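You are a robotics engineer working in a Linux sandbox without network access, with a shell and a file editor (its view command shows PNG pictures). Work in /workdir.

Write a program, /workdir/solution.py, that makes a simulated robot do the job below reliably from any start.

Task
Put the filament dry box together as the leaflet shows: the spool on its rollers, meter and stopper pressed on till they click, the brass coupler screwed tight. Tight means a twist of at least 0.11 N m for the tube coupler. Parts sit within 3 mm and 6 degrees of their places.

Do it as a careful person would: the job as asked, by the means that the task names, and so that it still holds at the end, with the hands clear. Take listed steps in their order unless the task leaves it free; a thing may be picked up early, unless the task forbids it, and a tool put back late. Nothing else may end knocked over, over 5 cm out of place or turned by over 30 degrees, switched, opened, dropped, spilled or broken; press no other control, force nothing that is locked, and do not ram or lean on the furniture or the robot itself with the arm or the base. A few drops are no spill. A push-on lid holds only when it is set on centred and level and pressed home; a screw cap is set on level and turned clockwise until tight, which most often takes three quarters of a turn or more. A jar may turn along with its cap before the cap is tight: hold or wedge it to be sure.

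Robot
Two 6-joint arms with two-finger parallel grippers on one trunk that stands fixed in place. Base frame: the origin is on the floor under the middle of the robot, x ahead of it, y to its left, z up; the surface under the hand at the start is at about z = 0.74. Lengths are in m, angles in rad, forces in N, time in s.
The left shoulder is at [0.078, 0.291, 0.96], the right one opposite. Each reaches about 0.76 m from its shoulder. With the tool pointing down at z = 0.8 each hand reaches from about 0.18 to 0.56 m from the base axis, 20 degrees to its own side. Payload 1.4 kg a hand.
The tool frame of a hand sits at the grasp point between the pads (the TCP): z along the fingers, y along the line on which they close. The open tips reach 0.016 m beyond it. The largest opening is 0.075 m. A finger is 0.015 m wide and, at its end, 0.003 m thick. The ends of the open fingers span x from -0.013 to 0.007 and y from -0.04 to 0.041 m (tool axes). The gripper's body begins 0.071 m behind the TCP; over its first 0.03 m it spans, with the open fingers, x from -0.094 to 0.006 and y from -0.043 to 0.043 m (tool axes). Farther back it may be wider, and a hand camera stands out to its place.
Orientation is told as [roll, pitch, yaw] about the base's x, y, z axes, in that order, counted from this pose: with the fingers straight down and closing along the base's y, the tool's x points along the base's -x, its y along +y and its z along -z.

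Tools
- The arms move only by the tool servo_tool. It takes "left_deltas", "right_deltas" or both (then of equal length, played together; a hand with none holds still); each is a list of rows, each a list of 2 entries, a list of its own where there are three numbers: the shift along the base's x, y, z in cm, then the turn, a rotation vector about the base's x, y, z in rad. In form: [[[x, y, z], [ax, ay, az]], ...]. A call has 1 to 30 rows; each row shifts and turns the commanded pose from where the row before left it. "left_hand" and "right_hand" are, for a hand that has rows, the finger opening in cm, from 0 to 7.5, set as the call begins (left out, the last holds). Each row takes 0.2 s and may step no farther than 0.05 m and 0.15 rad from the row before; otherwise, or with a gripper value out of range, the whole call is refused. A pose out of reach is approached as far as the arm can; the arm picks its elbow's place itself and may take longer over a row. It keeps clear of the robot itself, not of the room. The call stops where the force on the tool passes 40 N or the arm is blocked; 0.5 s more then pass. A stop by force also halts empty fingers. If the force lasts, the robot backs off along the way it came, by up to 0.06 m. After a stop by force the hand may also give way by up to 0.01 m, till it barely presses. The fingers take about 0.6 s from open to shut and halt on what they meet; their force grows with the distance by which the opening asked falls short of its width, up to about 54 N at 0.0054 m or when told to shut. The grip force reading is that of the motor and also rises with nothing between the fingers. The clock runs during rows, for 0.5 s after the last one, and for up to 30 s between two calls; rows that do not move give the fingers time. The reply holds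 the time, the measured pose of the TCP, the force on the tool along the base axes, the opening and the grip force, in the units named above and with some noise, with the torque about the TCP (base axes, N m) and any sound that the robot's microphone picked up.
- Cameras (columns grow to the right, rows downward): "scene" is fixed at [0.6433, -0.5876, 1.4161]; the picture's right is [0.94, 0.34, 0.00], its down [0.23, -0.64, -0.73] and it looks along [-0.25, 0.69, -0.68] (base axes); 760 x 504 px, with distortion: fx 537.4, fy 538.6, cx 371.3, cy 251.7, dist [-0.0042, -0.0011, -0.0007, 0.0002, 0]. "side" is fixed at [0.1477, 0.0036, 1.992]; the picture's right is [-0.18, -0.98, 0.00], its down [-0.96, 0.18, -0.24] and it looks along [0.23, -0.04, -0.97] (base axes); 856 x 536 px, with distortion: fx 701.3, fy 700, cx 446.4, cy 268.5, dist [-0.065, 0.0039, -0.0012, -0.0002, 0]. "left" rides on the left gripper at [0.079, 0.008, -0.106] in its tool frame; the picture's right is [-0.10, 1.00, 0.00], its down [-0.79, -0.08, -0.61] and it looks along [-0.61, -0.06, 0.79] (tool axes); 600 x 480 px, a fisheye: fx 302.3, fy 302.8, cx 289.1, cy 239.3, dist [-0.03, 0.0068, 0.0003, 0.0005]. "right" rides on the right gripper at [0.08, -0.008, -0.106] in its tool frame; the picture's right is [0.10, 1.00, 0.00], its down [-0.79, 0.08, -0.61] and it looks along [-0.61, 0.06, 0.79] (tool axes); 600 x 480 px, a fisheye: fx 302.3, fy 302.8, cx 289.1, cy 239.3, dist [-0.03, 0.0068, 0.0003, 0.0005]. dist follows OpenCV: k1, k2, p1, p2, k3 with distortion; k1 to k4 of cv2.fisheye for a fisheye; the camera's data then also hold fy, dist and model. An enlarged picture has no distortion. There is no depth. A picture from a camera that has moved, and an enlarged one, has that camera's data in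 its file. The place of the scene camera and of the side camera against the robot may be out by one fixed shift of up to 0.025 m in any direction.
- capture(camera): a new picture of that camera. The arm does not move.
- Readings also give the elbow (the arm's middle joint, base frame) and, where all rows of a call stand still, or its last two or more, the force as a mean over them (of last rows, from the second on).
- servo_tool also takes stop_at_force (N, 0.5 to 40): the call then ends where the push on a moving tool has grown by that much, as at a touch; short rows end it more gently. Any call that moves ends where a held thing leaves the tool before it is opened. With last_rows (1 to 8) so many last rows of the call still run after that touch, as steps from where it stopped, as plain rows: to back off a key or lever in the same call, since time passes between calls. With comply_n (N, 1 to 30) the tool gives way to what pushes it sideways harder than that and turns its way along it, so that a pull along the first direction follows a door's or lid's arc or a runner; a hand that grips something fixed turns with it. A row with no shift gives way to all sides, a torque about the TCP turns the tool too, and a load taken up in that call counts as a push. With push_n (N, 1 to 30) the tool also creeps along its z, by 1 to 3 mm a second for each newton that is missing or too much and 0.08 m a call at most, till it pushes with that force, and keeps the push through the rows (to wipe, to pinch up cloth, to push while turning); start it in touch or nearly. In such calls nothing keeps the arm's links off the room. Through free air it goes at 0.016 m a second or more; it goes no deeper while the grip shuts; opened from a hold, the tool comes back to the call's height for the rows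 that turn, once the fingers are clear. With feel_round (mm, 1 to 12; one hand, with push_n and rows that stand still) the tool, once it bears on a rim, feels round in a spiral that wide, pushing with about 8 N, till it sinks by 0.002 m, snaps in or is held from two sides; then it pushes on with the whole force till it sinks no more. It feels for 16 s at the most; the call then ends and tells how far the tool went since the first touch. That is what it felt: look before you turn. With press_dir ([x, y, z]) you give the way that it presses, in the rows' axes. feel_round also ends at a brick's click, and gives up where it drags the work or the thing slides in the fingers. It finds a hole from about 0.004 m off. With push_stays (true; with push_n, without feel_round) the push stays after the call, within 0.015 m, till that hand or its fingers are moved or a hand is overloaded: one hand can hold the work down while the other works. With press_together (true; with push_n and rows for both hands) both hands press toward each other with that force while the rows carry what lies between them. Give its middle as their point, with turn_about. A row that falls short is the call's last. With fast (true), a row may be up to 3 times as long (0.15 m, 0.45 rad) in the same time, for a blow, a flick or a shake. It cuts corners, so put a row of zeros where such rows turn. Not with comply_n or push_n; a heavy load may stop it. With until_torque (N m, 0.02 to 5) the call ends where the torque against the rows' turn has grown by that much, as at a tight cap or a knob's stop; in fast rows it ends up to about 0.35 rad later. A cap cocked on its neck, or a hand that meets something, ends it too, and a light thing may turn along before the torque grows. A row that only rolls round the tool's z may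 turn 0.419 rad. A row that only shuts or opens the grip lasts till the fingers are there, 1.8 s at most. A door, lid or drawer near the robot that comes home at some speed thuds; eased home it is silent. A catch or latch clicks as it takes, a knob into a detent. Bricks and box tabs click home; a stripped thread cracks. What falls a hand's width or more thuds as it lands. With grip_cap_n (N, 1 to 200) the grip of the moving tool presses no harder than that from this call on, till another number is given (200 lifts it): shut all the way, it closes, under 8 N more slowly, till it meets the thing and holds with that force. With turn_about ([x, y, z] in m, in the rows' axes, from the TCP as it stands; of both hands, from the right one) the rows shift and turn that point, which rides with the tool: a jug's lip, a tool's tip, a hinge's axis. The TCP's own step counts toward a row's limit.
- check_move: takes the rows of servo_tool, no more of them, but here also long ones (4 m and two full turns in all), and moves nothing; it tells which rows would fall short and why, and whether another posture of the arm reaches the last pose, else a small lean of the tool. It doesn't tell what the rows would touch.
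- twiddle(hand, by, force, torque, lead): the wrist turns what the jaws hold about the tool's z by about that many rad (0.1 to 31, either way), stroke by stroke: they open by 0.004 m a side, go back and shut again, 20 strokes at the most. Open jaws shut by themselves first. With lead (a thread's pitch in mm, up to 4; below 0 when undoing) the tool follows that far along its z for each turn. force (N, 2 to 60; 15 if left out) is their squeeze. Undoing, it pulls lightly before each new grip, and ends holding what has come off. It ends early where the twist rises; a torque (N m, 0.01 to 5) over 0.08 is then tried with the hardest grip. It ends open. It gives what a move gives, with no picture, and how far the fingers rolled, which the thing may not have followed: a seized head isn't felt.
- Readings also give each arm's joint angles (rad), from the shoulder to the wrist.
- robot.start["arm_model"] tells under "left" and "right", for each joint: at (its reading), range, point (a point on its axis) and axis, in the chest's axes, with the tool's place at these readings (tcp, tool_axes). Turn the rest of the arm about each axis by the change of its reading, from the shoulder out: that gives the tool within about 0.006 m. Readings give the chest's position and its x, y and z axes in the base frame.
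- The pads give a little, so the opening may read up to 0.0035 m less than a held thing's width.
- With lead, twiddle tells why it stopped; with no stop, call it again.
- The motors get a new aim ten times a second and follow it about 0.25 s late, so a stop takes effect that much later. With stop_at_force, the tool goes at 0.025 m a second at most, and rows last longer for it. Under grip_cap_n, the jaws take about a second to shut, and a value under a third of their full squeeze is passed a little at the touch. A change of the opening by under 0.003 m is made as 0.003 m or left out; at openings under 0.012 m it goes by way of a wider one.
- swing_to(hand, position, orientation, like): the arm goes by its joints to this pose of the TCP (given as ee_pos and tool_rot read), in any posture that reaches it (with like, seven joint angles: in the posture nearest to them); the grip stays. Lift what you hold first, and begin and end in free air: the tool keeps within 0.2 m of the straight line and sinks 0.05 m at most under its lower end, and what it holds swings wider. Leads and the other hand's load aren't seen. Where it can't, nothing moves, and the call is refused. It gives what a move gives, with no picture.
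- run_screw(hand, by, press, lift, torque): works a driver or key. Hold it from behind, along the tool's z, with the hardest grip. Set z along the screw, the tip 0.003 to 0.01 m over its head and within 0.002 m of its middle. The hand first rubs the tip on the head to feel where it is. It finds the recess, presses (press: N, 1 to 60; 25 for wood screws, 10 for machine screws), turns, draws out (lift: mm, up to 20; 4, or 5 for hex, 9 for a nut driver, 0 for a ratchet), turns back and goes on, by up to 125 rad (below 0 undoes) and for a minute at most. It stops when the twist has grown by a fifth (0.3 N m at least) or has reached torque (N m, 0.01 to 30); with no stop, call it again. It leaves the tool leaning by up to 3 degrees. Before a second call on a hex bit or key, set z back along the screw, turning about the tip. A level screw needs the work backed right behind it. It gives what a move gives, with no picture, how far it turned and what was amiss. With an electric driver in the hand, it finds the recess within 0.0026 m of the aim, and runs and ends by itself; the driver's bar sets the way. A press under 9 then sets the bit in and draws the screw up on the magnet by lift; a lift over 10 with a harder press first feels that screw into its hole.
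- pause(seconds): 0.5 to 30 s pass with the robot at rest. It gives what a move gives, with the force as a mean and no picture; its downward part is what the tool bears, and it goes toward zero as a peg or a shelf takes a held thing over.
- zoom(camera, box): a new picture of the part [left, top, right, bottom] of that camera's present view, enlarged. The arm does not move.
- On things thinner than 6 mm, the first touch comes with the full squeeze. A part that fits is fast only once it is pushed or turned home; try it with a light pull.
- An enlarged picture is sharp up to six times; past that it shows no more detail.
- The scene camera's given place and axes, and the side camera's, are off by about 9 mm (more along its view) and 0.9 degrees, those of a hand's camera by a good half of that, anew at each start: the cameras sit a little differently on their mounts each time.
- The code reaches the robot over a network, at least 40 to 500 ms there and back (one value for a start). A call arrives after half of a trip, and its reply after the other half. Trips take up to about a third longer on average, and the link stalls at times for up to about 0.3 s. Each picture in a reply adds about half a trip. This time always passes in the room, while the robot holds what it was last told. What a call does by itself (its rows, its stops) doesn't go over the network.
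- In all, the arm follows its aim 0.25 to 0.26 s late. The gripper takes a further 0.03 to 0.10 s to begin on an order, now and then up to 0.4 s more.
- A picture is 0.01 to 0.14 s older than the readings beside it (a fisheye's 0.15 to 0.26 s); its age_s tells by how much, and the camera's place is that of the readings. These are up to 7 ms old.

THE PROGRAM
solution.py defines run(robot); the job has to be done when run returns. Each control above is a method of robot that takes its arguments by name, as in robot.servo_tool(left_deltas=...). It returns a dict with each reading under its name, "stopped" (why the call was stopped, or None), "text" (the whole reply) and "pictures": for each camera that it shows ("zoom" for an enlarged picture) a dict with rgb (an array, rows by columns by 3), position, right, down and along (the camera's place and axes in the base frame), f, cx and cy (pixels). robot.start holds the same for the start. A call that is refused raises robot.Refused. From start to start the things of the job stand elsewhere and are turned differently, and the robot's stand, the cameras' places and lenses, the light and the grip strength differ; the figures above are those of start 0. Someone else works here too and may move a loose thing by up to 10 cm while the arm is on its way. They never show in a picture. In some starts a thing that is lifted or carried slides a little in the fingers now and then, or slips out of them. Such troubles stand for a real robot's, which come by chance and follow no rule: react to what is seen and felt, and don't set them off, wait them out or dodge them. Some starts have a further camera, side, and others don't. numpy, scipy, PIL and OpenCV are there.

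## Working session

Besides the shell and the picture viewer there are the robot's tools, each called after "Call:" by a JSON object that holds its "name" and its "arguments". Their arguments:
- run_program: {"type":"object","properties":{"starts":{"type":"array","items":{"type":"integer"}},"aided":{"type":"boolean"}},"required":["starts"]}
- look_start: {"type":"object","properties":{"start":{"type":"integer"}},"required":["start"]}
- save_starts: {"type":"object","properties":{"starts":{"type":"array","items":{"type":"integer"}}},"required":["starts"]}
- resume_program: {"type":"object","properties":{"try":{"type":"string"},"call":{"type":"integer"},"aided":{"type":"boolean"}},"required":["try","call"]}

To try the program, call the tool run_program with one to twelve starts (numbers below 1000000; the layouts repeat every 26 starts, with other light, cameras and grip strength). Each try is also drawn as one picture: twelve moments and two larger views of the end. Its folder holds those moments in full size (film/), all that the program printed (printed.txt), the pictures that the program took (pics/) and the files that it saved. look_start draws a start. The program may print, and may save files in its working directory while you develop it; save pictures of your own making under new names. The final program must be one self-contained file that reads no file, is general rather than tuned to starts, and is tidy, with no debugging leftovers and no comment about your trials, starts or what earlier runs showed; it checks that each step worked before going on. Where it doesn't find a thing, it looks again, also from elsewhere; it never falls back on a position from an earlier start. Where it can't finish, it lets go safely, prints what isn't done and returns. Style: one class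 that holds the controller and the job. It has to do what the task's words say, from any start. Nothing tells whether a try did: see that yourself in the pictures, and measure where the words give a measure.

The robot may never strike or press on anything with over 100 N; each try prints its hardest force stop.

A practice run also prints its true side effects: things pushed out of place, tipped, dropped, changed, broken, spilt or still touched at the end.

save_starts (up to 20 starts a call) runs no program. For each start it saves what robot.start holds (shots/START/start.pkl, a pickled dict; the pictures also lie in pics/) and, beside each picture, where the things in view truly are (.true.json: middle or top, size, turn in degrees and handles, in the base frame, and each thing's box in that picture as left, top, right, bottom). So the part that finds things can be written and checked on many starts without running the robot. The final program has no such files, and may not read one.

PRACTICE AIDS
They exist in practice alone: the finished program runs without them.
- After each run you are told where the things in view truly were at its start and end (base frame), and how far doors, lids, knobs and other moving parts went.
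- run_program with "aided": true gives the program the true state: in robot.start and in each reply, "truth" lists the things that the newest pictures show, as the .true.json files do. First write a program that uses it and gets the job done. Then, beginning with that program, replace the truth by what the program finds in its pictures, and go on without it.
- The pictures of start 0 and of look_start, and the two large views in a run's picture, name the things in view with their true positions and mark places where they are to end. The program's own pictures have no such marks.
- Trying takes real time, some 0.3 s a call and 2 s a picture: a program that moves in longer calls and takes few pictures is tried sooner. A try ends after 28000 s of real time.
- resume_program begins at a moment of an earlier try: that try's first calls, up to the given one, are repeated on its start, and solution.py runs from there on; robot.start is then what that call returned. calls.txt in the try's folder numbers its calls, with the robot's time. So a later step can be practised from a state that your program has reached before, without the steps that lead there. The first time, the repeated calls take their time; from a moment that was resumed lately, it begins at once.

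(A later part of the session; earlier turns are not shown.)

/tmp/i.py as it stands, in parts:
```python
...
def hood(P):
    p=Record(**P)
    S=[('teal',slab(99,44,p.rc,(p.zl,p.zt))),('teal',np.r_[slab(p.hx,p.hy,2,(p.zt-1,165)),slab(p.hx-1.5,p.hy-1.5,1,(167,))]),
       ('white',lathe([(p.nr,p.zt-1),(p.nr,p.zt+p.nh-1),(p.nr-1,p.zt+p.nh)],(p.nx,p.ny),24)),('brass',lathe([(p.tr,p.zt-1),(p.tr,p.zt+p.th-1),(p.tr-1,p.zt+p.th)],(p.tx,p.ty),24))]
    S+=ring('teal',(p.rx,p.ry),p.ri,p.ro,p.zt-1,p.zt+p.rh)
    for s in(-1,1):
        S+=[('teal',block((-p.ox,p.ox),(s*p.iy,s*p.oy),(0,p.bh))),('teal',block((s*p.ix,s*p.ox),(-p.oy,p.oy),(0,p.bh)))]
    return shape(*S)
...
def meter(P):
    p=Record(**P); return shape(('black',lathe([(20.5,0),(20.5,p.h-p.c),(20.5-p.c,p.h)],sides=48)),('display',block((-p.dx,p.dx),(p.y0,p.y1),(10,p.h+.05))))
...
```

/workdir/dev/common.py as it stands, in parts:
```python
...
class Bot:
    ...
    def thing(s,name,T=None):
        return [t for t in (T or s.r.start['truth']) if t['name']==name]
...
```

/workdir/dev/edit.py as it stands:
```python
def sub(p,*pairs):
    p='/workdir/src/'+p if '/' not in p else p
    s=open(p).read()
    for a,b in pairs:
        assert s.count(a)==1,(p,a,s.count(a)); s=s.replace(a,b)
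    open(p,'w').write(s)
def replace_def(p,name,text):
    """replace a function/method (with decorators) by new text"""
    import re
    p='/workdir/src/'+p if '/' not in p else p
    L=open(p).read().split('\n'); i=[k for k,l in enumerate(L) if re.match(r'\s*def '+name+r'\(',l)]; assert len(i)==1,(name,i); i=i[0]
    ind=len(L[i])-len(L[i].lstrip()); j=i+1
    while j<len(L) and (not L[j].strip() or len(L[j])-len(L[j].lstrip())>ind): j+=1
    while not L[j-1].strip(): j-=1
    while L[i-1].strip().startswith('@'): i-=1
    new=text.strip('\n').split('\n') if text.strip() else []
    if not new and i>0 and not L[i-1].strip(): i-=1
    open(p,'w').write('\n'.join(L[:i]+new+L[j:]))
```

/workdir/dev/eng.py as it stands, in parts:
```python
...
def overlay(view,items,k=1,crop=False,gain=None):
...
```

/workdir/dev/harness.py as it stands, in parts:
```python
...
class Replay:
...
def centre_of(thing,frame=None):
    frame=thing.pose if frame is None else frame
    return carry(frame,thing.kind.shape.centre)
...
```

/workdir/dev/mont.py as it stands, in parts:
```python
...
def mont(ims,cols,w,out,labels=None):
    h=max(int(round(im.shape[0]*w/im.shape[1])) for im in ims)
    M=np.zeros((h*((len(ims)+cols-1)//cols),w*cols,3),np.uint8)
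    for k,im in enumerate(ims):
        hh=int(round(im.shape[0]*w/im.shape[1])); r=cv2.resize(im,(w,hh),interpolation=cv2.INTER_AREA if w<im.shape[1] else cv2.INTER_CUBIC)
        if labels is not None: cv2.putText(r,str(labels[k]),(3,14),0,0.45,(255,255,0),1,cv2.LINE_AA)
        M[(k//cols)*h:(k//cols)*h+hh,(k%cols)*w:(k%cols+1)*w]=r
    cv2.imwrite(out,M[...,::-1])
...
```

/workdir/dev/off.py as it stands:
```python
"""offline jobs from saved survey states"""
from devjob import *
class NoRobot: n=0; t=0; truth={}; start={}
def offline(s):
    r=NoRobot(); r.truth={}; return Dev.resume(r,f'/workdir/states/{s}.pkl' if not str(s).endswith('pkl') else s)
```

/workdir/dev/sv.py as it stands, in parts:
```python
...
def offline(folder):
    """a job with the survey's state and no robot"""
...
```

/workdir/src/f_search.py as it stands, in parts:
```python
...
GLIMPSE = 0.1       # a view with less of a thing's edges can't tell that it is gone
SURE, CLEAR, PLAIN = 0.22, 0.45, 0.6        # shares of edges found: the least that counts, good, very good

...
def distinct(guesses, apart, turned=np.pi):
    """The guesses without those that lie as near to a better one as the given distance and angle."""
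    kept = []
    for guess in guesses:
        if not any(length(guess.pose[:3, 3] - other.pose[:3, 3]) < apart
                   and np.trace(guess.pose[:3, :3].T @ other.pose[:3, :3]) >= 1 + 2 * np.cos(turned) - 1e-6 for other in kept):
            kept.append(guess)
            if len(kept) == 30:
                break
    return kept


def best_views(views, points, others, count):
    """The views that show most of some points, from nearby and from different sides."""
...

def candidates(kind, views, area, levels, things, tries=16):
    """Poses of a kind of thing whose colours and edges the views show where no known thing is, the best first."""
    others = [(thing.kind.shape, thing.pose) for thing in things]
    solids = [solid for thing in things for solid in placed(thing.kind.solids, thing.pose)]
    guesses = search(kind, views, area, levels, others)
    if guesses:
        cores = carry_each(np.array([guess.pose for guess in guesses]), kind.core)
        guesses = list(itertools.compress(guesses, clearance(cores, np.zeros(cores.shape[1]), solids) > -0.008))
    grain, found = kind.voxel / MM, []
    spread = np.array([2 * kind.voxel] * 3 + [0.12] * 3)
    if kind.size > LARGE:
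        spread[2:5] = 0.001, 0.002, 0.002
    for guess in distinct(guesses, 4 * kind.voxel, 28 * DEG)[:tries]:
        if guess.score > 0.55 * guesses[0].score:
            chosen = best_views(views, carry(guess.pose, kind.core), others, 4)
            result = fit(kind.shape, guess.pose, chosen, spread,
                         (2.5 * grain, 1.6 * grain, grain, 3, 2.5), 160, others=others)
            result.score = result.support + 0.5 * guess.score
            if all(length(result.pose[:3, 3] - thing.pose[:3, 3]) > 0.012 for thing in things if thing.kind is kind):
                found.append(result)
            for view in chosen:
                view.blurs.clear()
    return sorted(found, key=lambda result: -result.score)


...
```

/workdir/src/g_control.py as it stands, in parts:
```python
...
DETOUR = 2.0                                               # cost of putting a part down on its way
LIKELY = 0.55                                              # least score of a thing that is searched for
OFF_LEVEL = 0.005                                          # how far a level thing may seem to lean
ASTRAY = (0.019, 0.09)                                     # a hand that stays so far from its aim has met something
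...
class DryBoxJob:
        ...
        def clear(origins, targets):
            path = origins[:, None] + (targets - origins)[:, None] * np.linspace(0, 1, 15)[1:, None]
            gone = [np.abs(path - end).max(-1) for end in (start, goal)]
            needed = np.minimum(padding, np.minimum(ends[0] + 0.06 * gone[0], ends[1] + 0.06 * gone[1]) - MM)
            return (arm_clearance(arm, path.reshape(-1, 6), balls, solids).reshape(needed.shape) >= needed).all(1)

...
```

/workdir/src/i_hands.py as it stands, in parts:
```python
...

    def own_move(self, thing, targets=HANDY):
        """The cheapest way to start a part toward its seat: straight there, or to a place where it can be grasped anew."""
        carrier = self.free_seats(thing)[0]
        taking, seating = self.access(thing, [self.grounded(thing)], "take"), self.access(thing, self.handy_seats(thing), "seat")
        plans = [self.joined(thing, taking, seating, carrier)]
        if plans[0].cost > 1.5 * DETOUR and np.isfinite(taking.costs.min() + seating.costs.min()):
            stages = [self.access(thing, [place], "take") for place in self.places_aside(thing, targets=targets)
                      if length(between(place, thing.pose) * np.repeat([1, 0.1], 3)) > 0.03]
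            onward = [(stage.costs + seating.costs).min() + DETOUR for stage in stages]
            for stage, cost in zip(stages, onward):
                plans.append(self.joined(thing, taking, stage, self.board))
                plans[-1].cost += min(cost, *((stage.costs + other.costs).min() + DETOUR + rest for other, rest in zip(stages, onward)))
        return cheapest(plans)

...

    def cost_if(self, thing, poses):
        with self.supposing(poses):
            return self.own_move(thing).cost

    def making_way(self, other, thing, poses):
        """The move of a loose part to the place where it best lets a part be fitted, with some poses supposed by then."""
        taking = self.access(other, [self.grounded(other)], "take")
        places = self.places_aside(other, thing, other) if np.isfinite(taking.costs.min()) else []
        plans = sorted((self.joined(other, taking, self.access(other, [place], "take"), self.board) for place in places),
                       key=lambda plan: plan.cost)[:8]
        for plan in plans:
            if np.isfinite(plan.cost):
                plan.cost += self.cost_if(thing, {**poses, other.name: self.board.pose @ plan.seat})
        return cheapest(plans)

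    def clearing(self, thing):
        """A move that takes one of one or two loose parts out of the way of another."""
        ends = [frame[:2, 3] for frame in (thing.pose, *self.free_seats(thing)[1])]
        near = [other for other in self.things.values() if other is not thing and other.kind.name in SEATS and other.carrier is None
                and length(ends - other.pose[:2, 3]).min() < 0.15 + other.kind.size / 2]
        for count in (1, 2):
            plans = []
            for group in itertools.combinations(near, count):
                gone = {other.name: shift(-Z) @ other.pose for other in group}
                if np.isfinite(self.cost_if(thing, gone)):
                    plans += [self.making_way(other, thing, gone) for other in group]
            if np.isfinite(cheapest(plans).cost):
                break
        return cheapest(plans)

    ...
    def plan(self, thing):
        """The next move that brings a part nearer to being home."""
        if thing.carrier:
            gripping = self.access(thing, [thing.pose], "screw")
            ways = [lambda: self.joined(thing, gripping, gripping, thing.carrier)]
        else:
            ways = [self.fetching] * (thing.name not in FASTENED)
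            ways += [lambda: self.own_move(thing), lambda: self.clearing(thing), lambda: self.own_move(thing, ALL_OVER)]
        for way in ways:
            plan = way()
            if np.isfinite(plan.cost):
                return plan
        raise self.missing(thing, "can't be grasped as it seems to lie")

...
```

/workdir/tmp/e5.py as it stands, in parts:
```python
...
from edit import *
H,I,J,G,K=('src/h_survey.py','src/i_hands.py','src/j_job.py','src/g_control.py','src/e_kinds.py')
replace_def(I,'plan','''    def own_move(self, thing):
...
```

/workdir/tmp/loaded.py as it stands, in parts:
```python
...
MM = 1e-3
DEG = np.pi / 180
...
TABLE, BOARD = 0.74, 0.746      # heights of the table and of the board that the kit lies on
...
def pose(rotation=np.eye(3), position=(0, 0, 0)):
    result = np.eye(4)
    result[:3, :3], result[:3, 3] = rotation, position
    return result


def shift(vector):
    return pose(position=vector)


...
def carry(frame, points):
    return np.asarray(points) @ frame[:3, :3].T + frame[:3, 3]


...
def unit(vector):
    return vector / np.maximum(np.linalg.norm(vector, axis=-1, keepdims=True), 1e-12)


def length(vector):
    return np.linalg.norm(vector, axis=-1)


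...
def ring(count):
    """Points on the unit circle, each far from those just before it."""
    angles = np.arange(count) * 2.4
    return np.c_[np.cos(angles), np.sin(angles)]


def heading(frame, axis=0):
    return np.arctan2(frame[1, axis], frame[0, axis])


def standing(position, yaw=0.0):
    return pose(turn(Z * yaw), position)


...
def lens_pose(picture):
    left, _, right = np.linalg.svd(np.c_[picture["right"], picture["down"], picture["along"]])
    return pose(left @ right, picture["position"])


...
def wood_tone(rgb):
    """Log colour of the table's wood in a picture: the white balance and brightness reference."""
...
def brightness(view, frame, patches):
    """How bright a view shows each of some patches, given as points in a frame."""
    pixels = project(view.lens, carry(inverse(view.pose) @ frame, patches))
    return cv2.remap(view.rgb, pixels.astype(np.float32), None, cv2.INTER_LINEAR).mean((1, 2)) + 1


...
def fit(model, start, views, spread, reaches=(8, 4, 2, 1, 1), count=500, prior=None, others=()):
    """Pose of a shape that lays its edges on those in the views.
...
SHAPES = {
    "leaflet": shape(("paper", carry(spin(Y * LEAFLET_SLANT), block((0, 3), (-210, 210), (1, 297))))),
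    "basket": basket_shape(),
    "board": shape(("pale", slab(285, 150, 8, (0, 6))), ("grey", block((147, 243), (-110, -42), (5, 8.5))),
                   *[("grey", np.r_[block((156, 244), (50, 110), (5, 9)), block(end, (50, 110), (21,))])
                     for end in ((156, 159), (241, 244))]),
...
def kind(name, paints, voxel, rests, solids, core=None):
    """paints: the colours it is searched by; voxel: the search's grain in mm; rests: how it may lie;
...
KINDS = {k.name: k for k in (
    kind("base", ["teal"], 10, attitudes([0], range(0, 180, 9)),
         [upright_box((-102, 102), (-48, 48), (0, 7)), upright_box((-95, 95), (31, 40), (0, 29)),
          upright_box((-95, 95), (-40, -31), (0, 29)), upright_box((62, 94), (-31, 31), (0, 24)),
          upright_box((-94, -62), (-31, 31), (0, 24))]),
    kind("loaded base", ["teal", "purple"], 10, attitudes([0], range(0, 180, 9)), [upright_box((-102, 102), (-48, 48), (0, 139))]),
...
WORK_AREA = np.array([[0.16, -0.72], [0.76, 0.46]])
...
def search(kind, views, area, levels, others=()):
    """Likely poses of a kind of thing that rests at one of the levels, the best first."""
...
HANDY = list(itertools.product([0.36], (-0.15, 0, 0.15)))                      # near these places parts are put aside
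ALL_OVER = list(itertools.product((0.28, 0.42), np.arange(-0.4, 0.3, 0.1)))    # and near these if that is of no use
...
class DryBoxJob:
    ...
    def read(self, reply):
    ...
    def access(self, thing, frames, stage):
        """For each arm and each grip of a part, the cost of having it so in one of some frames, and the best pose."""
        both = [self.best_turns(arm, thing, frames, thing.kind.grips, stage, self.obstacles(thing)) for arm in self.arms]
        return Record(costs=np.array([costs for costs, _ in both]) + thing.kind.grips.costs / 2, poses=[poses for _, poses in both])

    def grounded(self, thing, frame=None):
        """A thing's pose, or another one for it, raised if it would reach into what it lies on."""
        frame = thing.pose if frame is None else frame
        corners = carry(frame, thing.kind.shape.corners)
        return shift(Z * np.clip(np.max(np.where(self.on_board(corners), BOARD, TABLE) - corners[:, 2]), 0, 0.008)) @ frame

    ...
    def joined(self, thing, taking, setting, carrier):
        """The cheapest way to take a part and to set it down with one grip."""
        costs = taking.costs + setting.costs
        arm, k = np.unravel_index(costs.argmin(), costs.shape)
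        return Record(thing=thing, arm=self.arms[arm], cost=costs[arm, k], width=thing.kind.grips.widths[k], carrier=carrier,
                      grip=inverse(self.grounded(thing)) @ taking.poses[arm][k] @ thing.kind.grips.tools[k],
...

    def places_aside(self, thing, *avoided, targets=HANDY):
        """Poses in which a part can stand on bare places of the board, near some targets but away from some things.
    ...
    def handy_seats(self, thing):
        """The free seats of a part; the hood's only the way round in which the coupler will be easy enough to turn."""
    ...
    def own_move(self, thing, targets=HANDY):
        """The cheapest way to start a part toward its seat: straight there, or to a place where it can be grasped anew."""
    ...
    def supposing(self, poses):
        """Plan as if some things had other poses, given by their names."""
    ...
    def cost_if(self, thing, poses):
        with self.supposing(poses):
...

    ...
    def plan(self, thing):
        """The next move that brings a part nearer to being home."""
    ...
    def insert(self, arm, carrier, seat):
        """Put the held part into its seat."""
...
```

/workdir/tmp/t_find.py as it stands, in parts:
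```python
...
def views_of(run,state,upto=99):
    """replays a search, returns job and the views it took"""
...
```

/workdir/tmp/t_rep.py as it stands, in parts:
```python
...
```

```bash
cd /workdir/tmp; cat > t_bench.py <<'E'
from t_find import *
import re
harness.candidates=devcand=__import__('devjob')._cand
def cases():
    seen=set()
    for f in sorted(glob.glob('/workdir/runs/041_start*/log.txt')):
        run=f.split('/')[3]; L=open(f).read().split('\n')
        for k,l in enumerate(L):
            m=re.match(r'\[(\d+) .*FIND ([a-z]+(?: \d)?) \[',l)
            if m and 'let fall' in L[k-2]: yield run,m.group(1),m.group(2)
if __name__=='__main__':
  for run,n,name in cases():
    if len(sys.argv)>1 and not re.search(sys.argv[1],name+run): continue
    job,V=views_of(run,f'state_find{n}.pkl',18); th=job.things[name]; kind=KINDS['fallen hood'] if name=='hood' else th.kind
    T=job.robot.truth[th.kind.name]; place=th.pose[:3,3]
    sib=[o for o in job.things.values() if o.kind is th.kind and o is not th]
    t=max(T,key=lambda t:length(t['centre']-centre_of(sib[0]))) if sib else T[0]; c=np.array(t['centre'])
    known=[o for o in job.things.values() if o is not th]; out=[]
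    for radius,count in((.14,4),(.24,8),(1,18)):
        if len(V)<count: break
        area=np.clip([place[:2]-radius,place[:2]+radius],*WORK_AREA)
        if (c[:2]<area[0]).any() or (c[:2]>area[1]).any(): out.append('out'); continue
        t0=time.process_time(); F=devcand(kind,V[:count],area,[TABLE+.003] if t['foot_top_z'][0]<.75 else np.arange(TABLE+.003,.8,2.5*kind.voxel),known)
        e=[length(centre_of(th,f.pose)-c) for f in F]; good=[f for f,d in zip(F,e) if d<.025]; bad=[f for f,d in zip(F,e) if d>=.025]
        d=lambda G: f'{G[0].support*100:.0f},{G[0].score*100:.0f}' if G else '-'
        out.append(f'{d(good)} vs {d(bad)} {time.process_time()-t0:.0f}s')
        if good and good[0].score>.6: break
    print(run[9:],name,t['tilt'],t['foot_top_z'][0],'|',' | '.join(out),flush=True)
E
python3 t_bench.py 'cartridge|meter|spool'
```

```text
0 cartridge 1 0 0.746 | 38,62 vs 5,31 3s
0 cartridge 2 114 0.753 | 51,79 vs 34,60 4s
0 spool 21 0.728 | 47,79 vs 4,23 2s
0 meter 164 0.746 | 49,68 vs 11,22 1s
14 cartridge 1 90 0.746 | 35,60 vs 25,49 3s
[231 530s]   MOVED spool to [ 432. -182.  808.] from [[424.0, -177.0, 809.0]]
14 spool 5 0.746 | 49,78 vs 7,38 3s
14 cartridge 2 90 0.746 | 27,51 vs 11,32 2s | 29,52 vs 12,33 3s | 27,51 vs 13,35 5s
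14 meter 0 0.746 | 65,107 vs - 1s
18 cartridge 1 90 0.745 | 28,54 vs 11,31 3s
23 cartridge 1 90 0.74 | 34,65 vs 8,29 3s
23 spool 90 0.746 | 34,53 vs 9,24 1s | 34,49 vs 8,19 3s | 33,48 vs 11,22 4s
23 meter 90 0.739 | 18,32 vs 8,21 1s | 12,25 vs 11,23 3s | 12,26 vs 9,20 4s
24 meter 0 0.746 | 53,97 vs - 1s
24 cartridge 1 0 0.746 | 32,59 vs 7,37 3s
24 cartridge 2 0 0.746 | 42,76 vs 11,39 3s
24 spool 89 0.745 | 48,68 vs 3,14 1s
3 spool 84 0.736 | 36,49 vs 4,14 3s | 37,51 vs 4,15 2s | 11,32 vs 6,18 4s
3 cartridge 1 0 0.746 | 44,71 vs 11,40 2s
3 cartridge 2 90 0.754 | - vs 15,33 4s | - vs 18,47 5s | - vs 6,38 10s
5 cartridge 1 0 0.746 | 31,61 vs 14,39 2s
5 cartridge 2 90 0.746 | - vs 12,44 2s | - vs 8,39 3s | - vs 8,35 5s
8 meter 23 0.744 | 65,103 vs - 1s
9 cartridge 1 90 0.746 | - vs 13,33 2s | - vs 6,32 3s | - vs 8,32 5s
```

```bash
cd /workdir; python3 - <<'E'
import sys; sys.path.insert(0,'dev')
from edit import *
sub('src/f_search.py',
('''            if len(kept) == 30:''','''            if len(kept) == 70:'''),
('''def candidates(kind, views, area, levels, things, tries=16):
    """Poses of a kind of thing whose colours and edges the views show where no known thing is, the best first."""''',
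'''def candidates(kind, views, area, levels, things):
    """Poses of a kind of thing whose colours and edges the views show where no known thing is, the best first.

    The edges are checked where the colours fit best, and at the other places till they fit somewhere.
    """'''),
('''    for guess in distinct(guesses, 4 * kind.voxel, 28 * DEG)[:tries]:
        if guess.score > 0.55 * guesses[0].score:
            chosen = best_views(views, carry(guess.pose, kind.core), others, 4)
            result = fit(kind.shape, guess.pose, chosen, spread,
                         (2.5 * grain, 1.6 * grain, grain, 3, 2.5), 160, others=others)
            result.score = result.support + 0.5 * guess.score
            if all(length(result.pose[:3, 3] - thing.pose[:3, 3]) > 0.012 for thing in things if thing.kind is kind):
                found.append(result)
            for view in chosen:
                view.blurs.clear()
''','''    for rank, guess in enumerate(distinct(guesses, 4 * kind.voxel, 28 * DEG)):
        if (rank >= 16 or guess.score < 0.55 * guesses[0].score) and any(map(is_likely, found)):
            break
        chosen = best_views(views, carry(guess.pose, kind.core), others, 4)
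        result = fit(kind.shape, guess.pose, chosen, spread, (2.5 * grain, 1.6 * grain, grain, 3, 2.5), 160, others=others)
        result.score = result.support + 0.5 * guess.score
        if all(length(result.pose[:3, 3] - thing.pose[:3, 3]) > 0.012 for thing in things if thing.kind is kind):
            found.append(result)
        for view in chosen:
            view.blurs.clear()
'''),
('''def candidates(''','''def is_likely(candidate):
    return candidate.score > LIKELY or candidate.support > 1.2 * SURE


def candidates('''),
('''SURE, CLEAR, PLAIN =''','''LIKELY = 0.55       # least score of a thing that is searched for
SURE, CLEAR, PLAIN ='''))
sub('src/g_control.py',('''LIKELY = 0.55                                              # least score of a thing that is searched for
''',''))
E
cd tmp; python3 t_bench.py 'cartridge.*(t3|t5|t9|14)|meter.*23'
```

```text
14 cartridge 1 90 0.746 | 35,60 vs 25,49 3s
14 cartridge 2 90 0.746 | 27,51 vs 11,32 2s | 29,52 vs 12,33 3s | 27,51 vs 13,35 5s
23 meter 90 0.739 | 18,32 vs 8,21 1s | 12,25 vs 11,23 3s | 12,26 vs 9,20 5s
3 cartridge 1 0 0.746 | 44,71 vs 11,40 2s
3 cartridge 2 90 0.754 | 26,42 vs 15,33 11s | - vs 18,47 10s | - vs 6,38 17s
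5 cartridge 1 0 0.746 | 31,61 vs 14,39 2s
5 cartridge 2 90 0.746 | 43,57 vs 12,44 5s | 41,57 vs 8,39 5s | - vs 8,35 10s
9 cartridge 1 90 0.746 | 36,55 vs 13,33 3s | 25,45 vs 14,34 8s | - vs 8,32 11s
```

```bash
cd /workdir; ls runs/041_start3/film | tail -3; python3 - <<'E'
import cv2,glob,numpy as np
ims=[]
for s in (3,18,23):
    f=sorted(glob.glob(f'runs/041_start{s}/film/*'))
    print(f[-4:])
E
cd tmp; python3 t_find.py 041_start18 state_find279.pkl 4 cartridge 0 >/dev/null; cp m.png m1.png; python3 t_find.py 041_start3 state_find334.pkl 4 cartridge 1 > /dev/null; cp m.png m2.png; ls ../runs/041_start23/state_find* | head -20
```

```text
09_1478s.png
10_1824s.png
11_2041s.png
['runs/041_start3/film/08_1256s.png', 'runs/041_start3/film/09_1478s.png', 'runs/041_start3/film/10_1824s.png', 'runs/041_start3/film/11_2041s.png']
['runs/041_start18/film/08_392s.png', 'runs/041_start18/film/09_564s.png', 'runs/041_start18/film/10_732s.png', 'runs/041_start18/film/11_859s.png']
['runs/041_start23/film/08_983s.png', 'runs/041_start23/film/09_1162s.png', 'runs/041_start23/film/10_1438s.png', 'runs/041_start23/film/11_1661s.png']
../runs/041_start23/state_find101.pkl
../runs/041_start23/state_find160.pkl
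../runs/041_start23/state_find182.pkl
../runs/041_start23/state_find238.pkl
../runs/041_start23/state_find280.pkl
../runs/041_start23/state_find324.pkl
../runs/041_start23/state_find367.pkl
../runs/041_start23/state_find410.pkl
../runs/041_start23/state_find455.pkl
../runs/041_start23/state_find499.pkl
../runs/041_start23/state_find50.pkl
```

```bash
cd /workdir/tmp; python3 t_find.py 041_start23 state_find182.pkl 4 meter 0 >/dev/null; python3 - <<'E'
import cv2,numpy as np
im=np.vstack([cv2.imread(f) for f in('m1.png','m2.png','m.png')]); cv2.imwrite('m.png',cv2.resize(im,None,fx=.75,fy=.75,interpolation=cv2.INTER_AREA))
E
```

```text
(no output)
```

View /workdir/tmp/m.png

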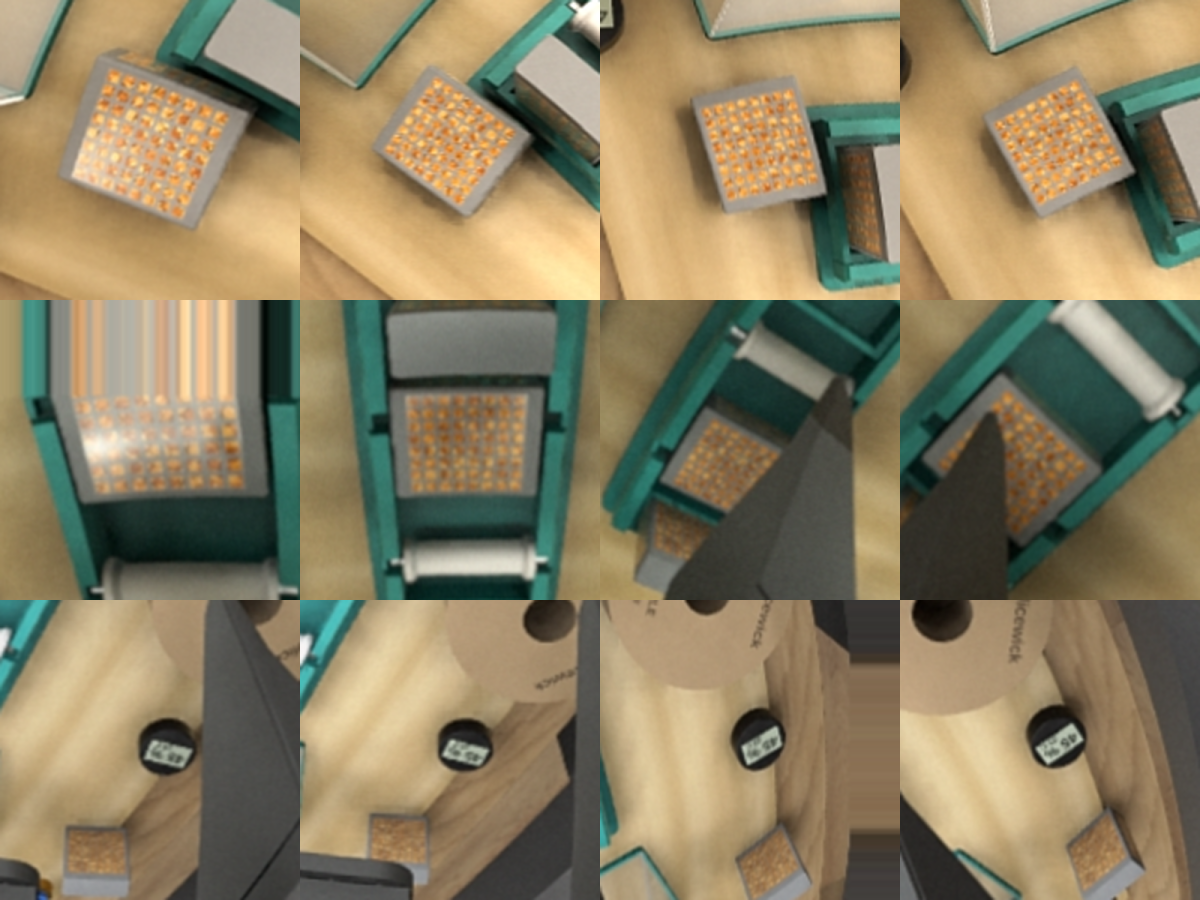

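```bash
cd /workdir/tmp; cat > t_np.py <<'E'
from t_rep import *
job=offline(f'/workdir/runs/{sys.argv[1]}/{sys.argv[2]}'); th=job.things[sys.argv[3]]
print({k:(mm(centre_of(v)).round().tolist(),v.carrier is not None) for k,v in job.things.items()})
def show(tag):
    a=job.access(th,[job.grounded(th)],'take'); g=th.kind.grips
    print(tag,[(w,[round(float(a.costs[i][np.isclose(g.widths,w/1000)].min()),1) for i in(0,1)]) for w in np.unique(g.widths*1000).round(1)])
show('now')
for o in job.things.values():
    if o is not th and length(o.pose[:2,3]-th.pose[:2,3])<.25:
        with job.supposing({o.name:shift(-Z)@o.pose}): show('without '+o.name)
t0=time.time()
try: p=job.plan(th); print('plan',p.thing.name,p.cost,p.width,p.carrier.name)
except Trouble as e: print(e)
print(time.time()-t0)
E
python3 t_np.py 041_start18 state_noplan279.pkl 'cartridge 2'; ls ../runs/*/state_noplan* | sed 's/state_noplan//' | awk -F/ '{a[$3]=a[$3]" "$4} END{for(k in a)print k,a[k]}'; python3 t_np.py 041_start3 state_noplan431.pkl 'cartridge 2'; sed -n 130,218p ../src/d_arms.py
```

```text
{'base': ([410.0, 32.0, 763.0], False), 'hood': ([380.0, 174.0, 830.0], False), 'leaflet': ([656.0, 30.0, 870.0], False), 'spool': ([436.0, -362.0, 800.0], False), 'basket': ([396.0, -541.0, 770.0], False), 'meter': ([225.0, 160.0, 755.0], False), 'stopper': ([437.0, 242.0, 752.0], False), 'coupler': ([224.0, 232.0, 755.0], False), 'roller 1': ([374.0, 34.0, 771.0], True), 'roller 2': ([446.0, 30.0, 771.0], True), 'cartridge 1': ([332.0, 38.0, 784.0], True), 'cartridge 2': ([288.0, 72.0, 761.0], False)}
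now [(np.float64(22.0), [inf, inf]), (np.float64(50.0), [inf, inf]), (np.float64(58.0), [inf, inf])]
without base [(np.float64(22.0), [inf, inf]), (np.float64(50.0), [inf, inf]), (np.float64(58.0), [inf, inf])]
without hood [(np.float64(22.0), [inf, inf]), (np.float64(50.0), [0.9, inf]), (np.float64(58.0), [inf, 1.5])]
without meter [(np.float64(22.0), [inf, inf]), (np.float64(50.0), [inf, inf]), (np.float64(58.0), [inf, inf])]
without stopper [(np.float64(22.0), [inf, inf]), (np.float64(50.0), [inf, inf]), (np.float64(58.0), [inf, inf])]
without coupler [(np.float64(22.0), [inf, inf]), (np.float64(50.0), [inf, inf]), (np.float64(58.0), [inf, inf])]
without roller 1 [(np.float64(22.0), [inf, inf]), (np.float64(50.0), [inf, inf]), (np.float64(58.0), [inf, inf])]
without roller 2 [(np.float64(22.0), [inf, inf]), (np.float64(50.0), [inf, inf]), (np.float64(58.0), [inf, inf])]
without cartridge 1 [(np.float64(22.0), [inf, inf]), (np.float64(50.0), [inf, inf]), (np.float64(58.0), [inf, inf])]
the cartridge 2 can't be grasped as it seems to lie
21.518083810806274
041_start18  223.pkl 231.pkl 239.pkl 247.pkl 255.pkl 263.pkl 271.pkl 279.pkl 287.pkl 295.pkl
041_start3  431.pkl 482.pkl
{'base': ([492.0, 77.0, 762.0], False), 'hood': ([463.0, 217.0, 827.0], False), 'leaflet': ([718.0, 37.0, 871.0], False), 'spool': ([353.0, -70.0, 807.0], False), 'basket': ([484.0, -488.0, 770.0], False), 'meter': ([548.0, -43.0, 754.0], False), 'stopper': ([303.0, 51.0, 755.0], False), 'coupler': ([384.0, 305.0, 752.0], False), 'roller 1': ([455.0, 78.0, 769.0], True), 'roller 2': ([527.0, 78.0, 770.0], True), 'cartridge 1': ([414.0, 81.0, 785.0], True), 'cartridge 2': ([465.0, 79.0, 764.0], False)}
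now [(np.float64(22.0), [inf, inf]), (np.float64(50.0), [inf, inf]), (np.float64(58.0), [inf, inf])]
without base [(np.float64(22.0), [inf, inf]), (np.float64(50.0), [inf, inf]), (np.float64(58.0), [1.1, 1.5])]
without hood [(np.float64(22.0), [inf, inf]), (np.float64(50.0), [inf, inf]), (np.float64(58.0), [inf, inf])]
without leaflet [(np.float64(22.0), [inf, inf]), (np.float64(50.0), [inf, inf]), (np.float64(58.0), [inf, inf])]
without spool [(np.float64(22.0), [inf, inf]), (np.float64(50.0), [inf, inf]), (np.float64(58.0), [inf, inf])]
without meter [(np.float64(22.0), [inf, inf]), (np.float64(50.0), [inf, inf]), (np.float64(58.0), [inf, inf])]
without stopper [(np.float64(22.0), [inf, inf]), (np.float64(50.0), [inf, inf]), (np.float64(58.0), [inf, inf])]
without coupler [(np.float64(22.0), [inf, inf]), (np.float64(50.0), [inf, inf]), (np.float64(58.0), [inf, inf])]
without roller 1 [(np.float64(22.0), [inf, inf]), (np.float64(50.0), [inf, inf]), (np.float64(58.0), [inf, inf])]
without roller 2 [(np.float64(22.0), [inf, inf]), (np.float64(50.0), [inf, inf]), (np.float64(58.0), [inf, inf])]
without cartridge 1 [(np.float64(22.0), [inf, inf]), (np.float64(50.0), [inf, inf]), (np.float64(58.0), [inf, inf])]
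the cartridge 2 can't be grasped as it seems to lie
1.6596965789794922
    return Record(frame=frame, half=np.array(half_sizes, float), round=False)


def drum(frame, radius, half_height):
    return Record(frame=frame, half=np.array([radius, radius, half_height], float), round=True)


def upright_box(x, y, z):
    """A box from three (low, high) pairs in mm."""
    limits = np.array([x, y, z]) * MM
    return box(shift(limits.mean(1)), np.diff(limits)[:, 0] / 2)


def upright_drum(radius, z, centre=(0, 0)):
    return drum(shift(np.array([*centre, np.mean(z)]) * MM), radius * MM, (z[1] - z[0]) / 2 * MM)


# The robot's stand, its mast, and the feet of the arms with their plates.
BODY = [upright_box((-100, 160), (-420, 420), (790, 855)), upright_drum(45, (850, 1600), (-30, 0)),
        *[upright_drum(65, (850, 1050), (60, y)) for y in (-300, 300)],
        *[upright_box((-100, 80), (y - 105, y + 105), (850, 878)) for y in (-300, 300)]]


def placed(solids, frame):
    return [Record(frame=frame @ solid.frame, half=solid.half, round=solid.round) for solid in solids]


def distance_to(solid, points):
    """Signed distance from points to a box or drum."""
    local = carry(inverse(solid.frame), points)
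    if solid.round:
        beyond = np.stack([length(local[..., :2]), np.abs(local[..., 2])], -1) - solid.half[1:]
    else:
        beyond = np.abs(local) - solid.half
    return length(np.maximum(beyond, 0)) + np.minimum(beyond.max(-1), 0)


def clearance(balls, radii, solids):
    """For each set of balls (sets, balls, 3), the least gap to the solids."""
    gaps = np.full(balls.shape[:2], FAR)
    x, y, z = (np.ascontiguousarray(balls[..., k]) for k in range(3))
    for solid in solids:
        centre, extent = solid.frame[:3, 3], np.abs(solid.frame[:3, :3]) @ solid.half + FAR
        near = np.nonzero((np.abs(z - centre[2]) < extent[2] + radii) & (np.abs(x - centre[0]) < extent[0] + radii)
                          & (np.abs(y - centre[1]) < extent[1] + radii))
        gaps[near] = np.minimum(gaps[near], distance_to(solid, balls[near]) - radii[near[1]])
    return gaps.min(1)


def in_sight(eyes, points, solids):
    """Whether the lines from eyes to points pass the solids' bounding boxes."""
    free = np.ones(np.broadcast(eyes, points).shape[:-1], bool)
    for solid in solids:
        start, end = carry(inverse(solid.frame), eyes), carry(inverse(solid.frame), points)
        planes = np.array([(side * solid.half - start) / (end - start + 1e-9) for side in (-1, 1)])
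        free &= np.maximum(planes.min(0).max(-1), 0) > np.minimum(planes.max(0).min(-1), 1)
    return free


def hand_balls(opening):
    """Balls (x, y, z, radius) in the tool frame that fill the hand; the farther from the tips, the more padded."""
    balls = [(90, 0, -132, 30)] + [(x, 0, -122, 14) for x in (0, 20, 40, 60)] + [(-44, 0, z, 38) for z in (-105, -135, -165)]
    balls += [(x, y, -76, 18) for x in (-84, -57, -31, -4) for y in (-40, -13, 13, 40)]
    for z, back, thickness, count in ((14.5, -5.5, 3, 3), (9, -10, 4, 4), (2, -17, 5, 4), (-6, -24, 7, 4), (-16, -34, 10, 4),
                                      (-28, -53, 15, 4), (-40, -78, 21, 5), (-55, -97, 29, 5)):
        radius = thickness / 2
        balls += [(x, side * (opening / 2 / MM + radius), z, radius + max(0, -z) / 20)
                  for x in np.linspace(back + radius, 6.5 - radius, count) for side in (-1, 1)]
    return np.array(balls) * MM


def arm_clearance(arm, joints, balls, solids):
    """Least gap between the solids and an arm whose tool carries the given balls, for a stack of joint angles.

    The robot keeps clear of its own body by its readings, so that has to be allowed for as well.
    """
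    def gaps(errors, solids):
        frames = true_frames(arm, joints, errors)
        centres = np.concatenate([carry_each(frames[-1], balls[:, :3]), carry_each(frames[2], FOREARM_BALLS),
                                  carry_each(frames[3], WRIST_BALLS)], 1)
        return clearance(centres, np.r_[balls[:, 3], [0.05] * 5], solids)

    return np.minimum(gaps(arm.errors, solids), gaps(0 * arm.errors, BODY) - BODY_MARGIN)


def strides(start, end, size):
    """Evenly spaced joint angles from just after start to end, no joint moving by more than size at a time."""
    count = max(1, int(np.ceil(np.abs(end - start).max() / size)))
    return start + (end - start) * (np.arange(1, count + 1) / count)[:, None]
```

```bash
cd /workdir/tmp; cat > t_np2.py <<'E'
from t_rep import *
job=offline(f'/workdir/runs/041_start18/state_noplan279.pkl'); th=job.things['cartridge 2']; hood=job.things['hood']
gone={'hood':shift(-Z)@hood.pose}
print('cost if gone',job.cost_if(th,gone))
print('hood take',job.access(hood,[job.grounded(hood)],'take').costs.min(1))
for tg in(HANDY,ALL_OVER):
    P=job.places_aside(hood,th,hood,targets=tg); print(len(P),[(mm(p[:2,3]).round().tolist(),round(heading(p)/DEG)) for p in P][:12])
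    print([round(job.joined(hood,job.access(hood,[job.grounded(hood)],'take'),job.access(hood,[p],'take'),job.board).cost,1) for p in P])
print('seat',job.access(th,job.handy_seats(th),'seat').costs.min(1))
with job.supposing(gone):
    print('all over',job.own_move(th,ALL_OVER).cost)
print(mm(job.board.pose[:3,3]),heading(job.board.pose)/DEG)
E
python3 t_np2.py
```

```text
cost if gone 7.689512111619177
hood take [0.  0.6]
2 [([306.0, -104.0], 0), ([306.0, -104.0], 180)]
[np.float64(0.7), np.float64(0.2)]
10 [([276.0, -104.0], 0), ([370.0, 165.0], 0), ([441.0, -121.0], 0), ([429.0, 149.0], 0), ([262.0, -59.0], 135), ([276.0, -104.0], 180), ([370.0, 165.0], 180), ([441.0, -121.0], 180), ([429.0, 149.0], 180), ([262.0, -59.0], -45)]
[np.float64(0.4), np.float64(0.0), np.float64(inf), np.float64(0.0), np.float64(0.0), np.float64(0.2), np.float64(0.0), np.float64(1.2), np.float64(0.0), np.float64(0.0)]
seat [0.2 0.4]
all over 4.45789028237674
[352.1 -29.9 739.1] -90.70256940617811
```

```bash
cd /workdir; python3 - <<'E'
import sys; sys.path.insert(0,'dev')
from edit import *
sub('src/i_hands.py',
('''    def cost_if(self, thing, poses):
        with self.supposing(poses):
            return self.own_move(thing).cost

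    def making_way(self, other, thing, poses):''','''    def cost_if(self, thing, poses, targets=HANDY):
        with self.supposing(poses):
            return self.own_move(thing, targets).cost

    def making_way(self, other, thing, poses, targets=HANDY):'''),
('self.places_aside(other, thing, other) if','self.places_aside(other, thing, other, targets=targets) if'),
('{**poses, other.name: self.board.pose @ plan.seat})','{**poses, other.name: self.board.pose @ plan.seat}, targets)'),
('def clearing(self, thing):','def clearing(self, thing, targets):'),
('''                if np.isfinite(self.cost_if(thing, gone)):
                    plans += [self.making_way(other, thing, gone) for other in group]''',
'''                if np.isfinite(self.cost_if(thing, gone, targets)):
                    plans += [self.making_way(other, thing, gone, targets) for other in group]'''),
('''            ways += [lambda: self.own_move(thing), lambda: self.clearing(thing), lambda: self.own_move(thing, ALL_OVER)]''',
'''            ways += [functools.partial(way, thing, targets) for targets in (HANDY, ALL_OVER) for way in (self.own_move, self.clearing)]'''),
('def own_move(self, thing, targets=HANDY):','def own_move(self, thing, targets):'))
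E
cd tmp; python3 t_np.py 041_start18 state_noplan279.pkl 'cartridge 2' | tail -2
```

```text
plan hood 4.534809430876284 0.044 board
82.9065260887146
```

```bash
cd /workdir/tmp; grep -n "FIND meter" ../runs/041_start23/log.txt | head -2; python3 t_find.py 041_start23 state_find238.pkl 4 meter 0 | head -1; cp m.png m1.png; python3 t_find.py 041_start0 state_find591.pkl 4 meter 0 | head -1; cp m.png m2.png; python3 - <<'E'
import cv2,numpy as np,glob
F=sorted(glob.glob('/workdir/runs/041_start0/o_0[56]*meter*.jpg')); print([f[-16:] for f in F])
row=np.hstack([cv2.resize(cv2.imread(f),(400,400)) for f in F[:1]+F[2:5]])
im=np.vstack([cv2.imread(f) for f in('m1.png','m2.png')]+[row]); cv2.imwrite('m.png',cv2.resize(im,None,fx=.75,fy=.75,interpolation=cv2.INTER_AREA))
E
```

```text
128:[238 595s] FIND meter [258.1 -60.4 814.5]
138:[280 716s] FIND meter [258.1 -60.4 814.5]
[{'name': 'humidity meter', 'centre': [0.272, -0.047, 0.767], 'size': [0.041, 0.041, 0.016], 'yaw': -13.0, 'tilt': 90, 'foot_top_z': [0.739, 0.794]}]
[{'name': 'humidity meter', 'centre': [0.367, -0.256, 0.762], 'size': [0.041, 0.041, 0.016], 'yaw': 175.0, 'tilt': 164, 'foot_top_z': [0.746, 0.778]}]
['o_0582_meter.jpg', 'o_0586_meter.jpg', 'o_0601_meter.jpg', 'o_0605_meter.jpg', 'o_0692_meter.jpg', 'o_0696_meter.jpg']
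```

View /workdir/tmp/m.png

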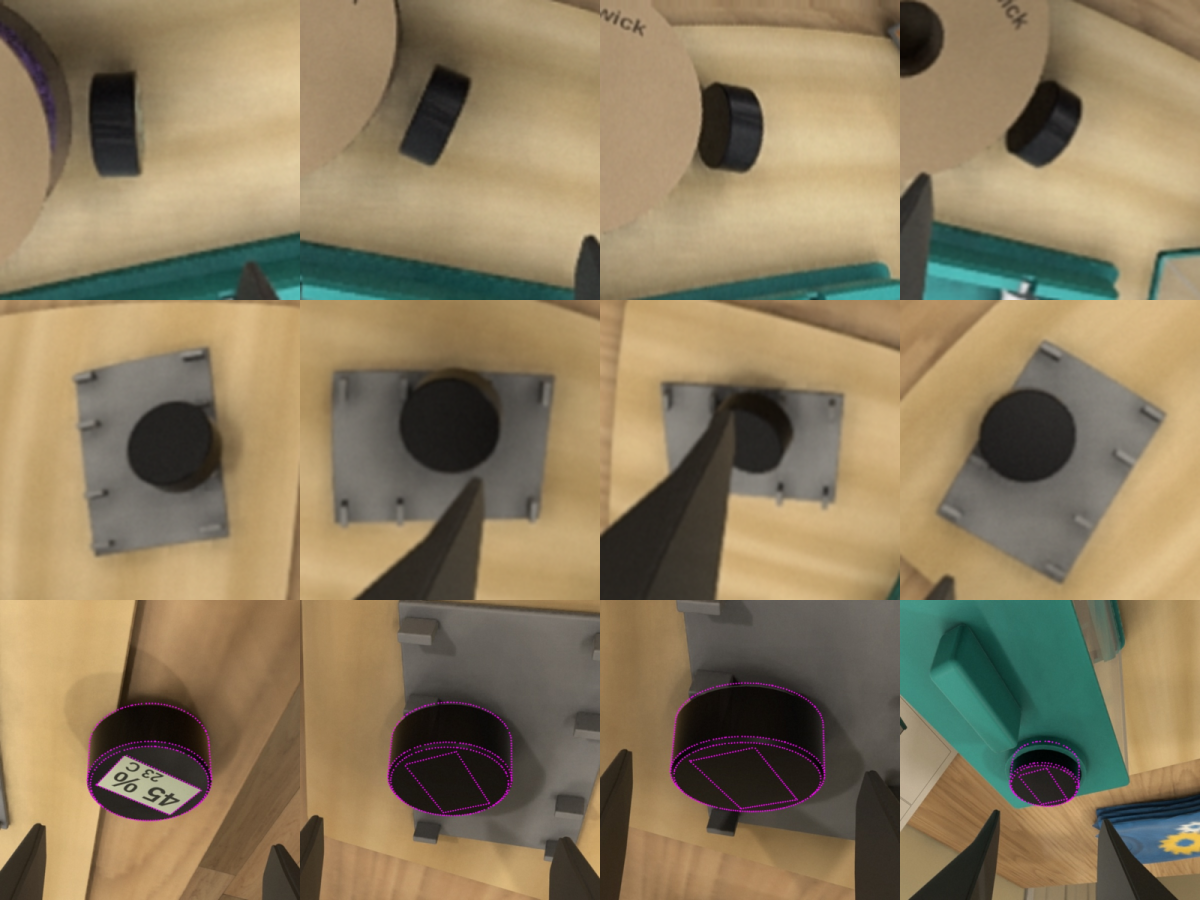

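```bash
cd /workdir/tmp; cat > t_face.py <<'E'
from t_rep import *
import re
res=[]
ends=[np.c_[r*ring(24),np.full(24,8)]*MM for r in(6,18.3)]
for f in sorted(glob.glob('/workdir/runs/03[0-7]_start*/log.txt'))+sorted(glob.glob('/workdir/runs/041_start0/log.txt')):
    folder=os.path.dirname(f); L=open(f).read(); m=re.findall(r'TAKE meter.*\n\[(\d+) .*refit meter',L)
    if not m or not os.path.exists(folder+'/tape.pkl'): continue
    R=Replay(folder)
    for n in map(int,m[:2]):
        if n>len(R.log): continue
        name,k,r=R.log[n-1]
        if name!='zoom' or not r.get('truth'): continue
        idx=sum(len(x.get('pictures') or {}) for _,_,x in R.log[:n-1] if not isinstance(x,str))
        p=r['pictures']['zoom']; rgb=cv2.imread(R.files[idx])[...,::-1].copy()
        full=[g for g in R.files[:12] if k['camera'] in g or 'zoom' not in g]
        tone=wood_tone(rgb); 
        if tone is None: continue
        v=Record(rgb=rgb,lens={q:p[q] for q in('f','cx','cy')},pose=lens_pose(p),blurs={},blockers=[],tone=tone)
        t=[t for t in r['truth'] if 'meter' in t['name']]
        if not t: continue
        t=t[0]; d=length(t['centre']-v.pose[:3,3]); c=v.pose[:3,3]+v.pose[:3,2]*d
        b=max((fit(SHAPES['meter'],standing(c,(t['yaw']+y)*DEG),[v],[.01]*3+[.15]*3,(12,8,4,2,1,1),200) for y in(0,)),key=lambda x:x.support)
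        a,bb=brightness(v,b.pose,ends); res.append((round(float(a/bb),1),round(float(b.support),2),t['tilt'],folder[14:17]+'/'+folder[23:]))
res.sort(); print(len(res),res[:14],np.percentile([r[0] for r in res],[25,50,75]))
E
python3 t_face.py
```

```text
45 [(0.0, 0.0, 0, '031/35'), (0.0, 0.0, 0, '037/50'), (0.0, 0.01, 11, '032/26'), (0.0, 0.01, 13, '030/11'), (0.0, 0.02, 11, '041/0'), (0.0, 0.11, 0, '032/32'), (0.1, 0.04, 0, '032/68'), (0.1, 0.07, 0, '034/30'), (0.1, 0.13, 0, '037/73'), (0.3, 0.0, 0, '037/59'), (0.8, 0.03, 0, '031/27'), (0.9, 0.06, 0, '034/53'), (1.0, 0.04, 0, '037/66'), (1.0, 0.06, 0, '034/61')] [0.9 1.2 1.5]
```

```bash
cd /workdir/tmp; python3 - <<'E'
s=open('t_face.py').read()
s=s.replace("c=v.pose[:3,3]+v.pose[:3,2]*d","c=v.pose[:3,3]+v.pose[:3,:3]@unit(np.array([(300-p['cx'])/p['f'],(300-p['cy'])/p['f'],1]))*d")
open('t_face.py','w').write(s)
E
python3 t_face.py
```

```text
45 [(1.0, 0.01, 11, '031/34'), (1.0, 0.04, 11, '031/34'), (1.0, 0.42, 164, '041/0'), (1.3, 0.49, 11, '034/60'), (2.0, 0.7, 0, '030/20'), (2.5, 0.71, 0, '030/7'), (2.6, 0.71, 0, '031/35'), (2.7, 0.61, 0, '034/30'), (2.7, 0.65, 0, '032/62'), (2.7, 0.66, 0, '037/59'), (2.8, 0.66, 0, '031/46'), (2.8, 0.67, 0, '030/19'), (2.9, 0.64, 0, '034/45'), (3.0, 0.7, 0, '031/46')] [2.8 3.5 3.8]
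```

```bash
cd /workdir/tmp; python3 - <<'E'
s=open('t_face.py').read()
s=s.replace("a,bb=brightness(v,b.pose,ends); res.append((","a,bb=brightness(v,b.pose,ends); ims.append((a/bb,cv2.resize(overlay(v,[(SHAPES['meter'],b.pose)]),(300,300)))); res.append((").replace("res=[]","res=[]; ims=[]").replace("t['tilt'],folder","round(float(np.log(a)-tone[1]),1),t['tilt'],folder")
s+="\nims.sort(key=lambda x:x[0]); mont([i for _,i in ims[2:6]],4,300,'/workdir/tmp/m.png'); print(sorted(r[2] for r in res))\n"
open('t_face.py','w').write(s)
E
python3 t_face.py
```

```text
45 [(1.0, 0.01, -0.8, 11, '031/34'), (1.0, 0.04, -0.9, 11, '031/34'), (1.0, 0.42, -1.9, 164, '041/0'), (1.3, 0.49, -1.0, 11, '034/60'), (2.0, 0.7, -0.2, 0, '030/20'), (2.5, 0.71, -0.3, 0, '030/7'), (2.6, 0.71, -0.4, 0, '031/35'), (2.7, 0.61, -0.1, 0, '034/30'), (2.7, 0.65, -0.5, 0, '032/62'), (2.7, 0.66, -0.2, 0, '037/59'), (2.8, 0.66, -0.3, 0, '031/46'), (2.8, 0.67, -0.6, 0, '030/19'), (2.9, 0.64, -0.8, 0, '034/45'), (3.0, 0.7, -0.5, 0, '031/46')] [2.8 3.5 3.8]
[-1.9, -1.0, -1.0, -0.9, -0.8, -0.8, -0.8, -0.8, -0.7, -0.7, -0.6, -0.5, -0.5, -0.5, -0.5, -0.5, -0.5, -0.5, -0.4, -0.4, -0.4, -0.4, -0.4, -0.4, -0.4, -0.4, -0.4, -0.4, -0.4, -0.4, -0.4, -0.3, -0.3, -0.3, -0.3, -0.3, -0.3, -0.3, -0.3, -0.3, -0.2, -0.2, -0.2, -0.1, -0.1]
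```

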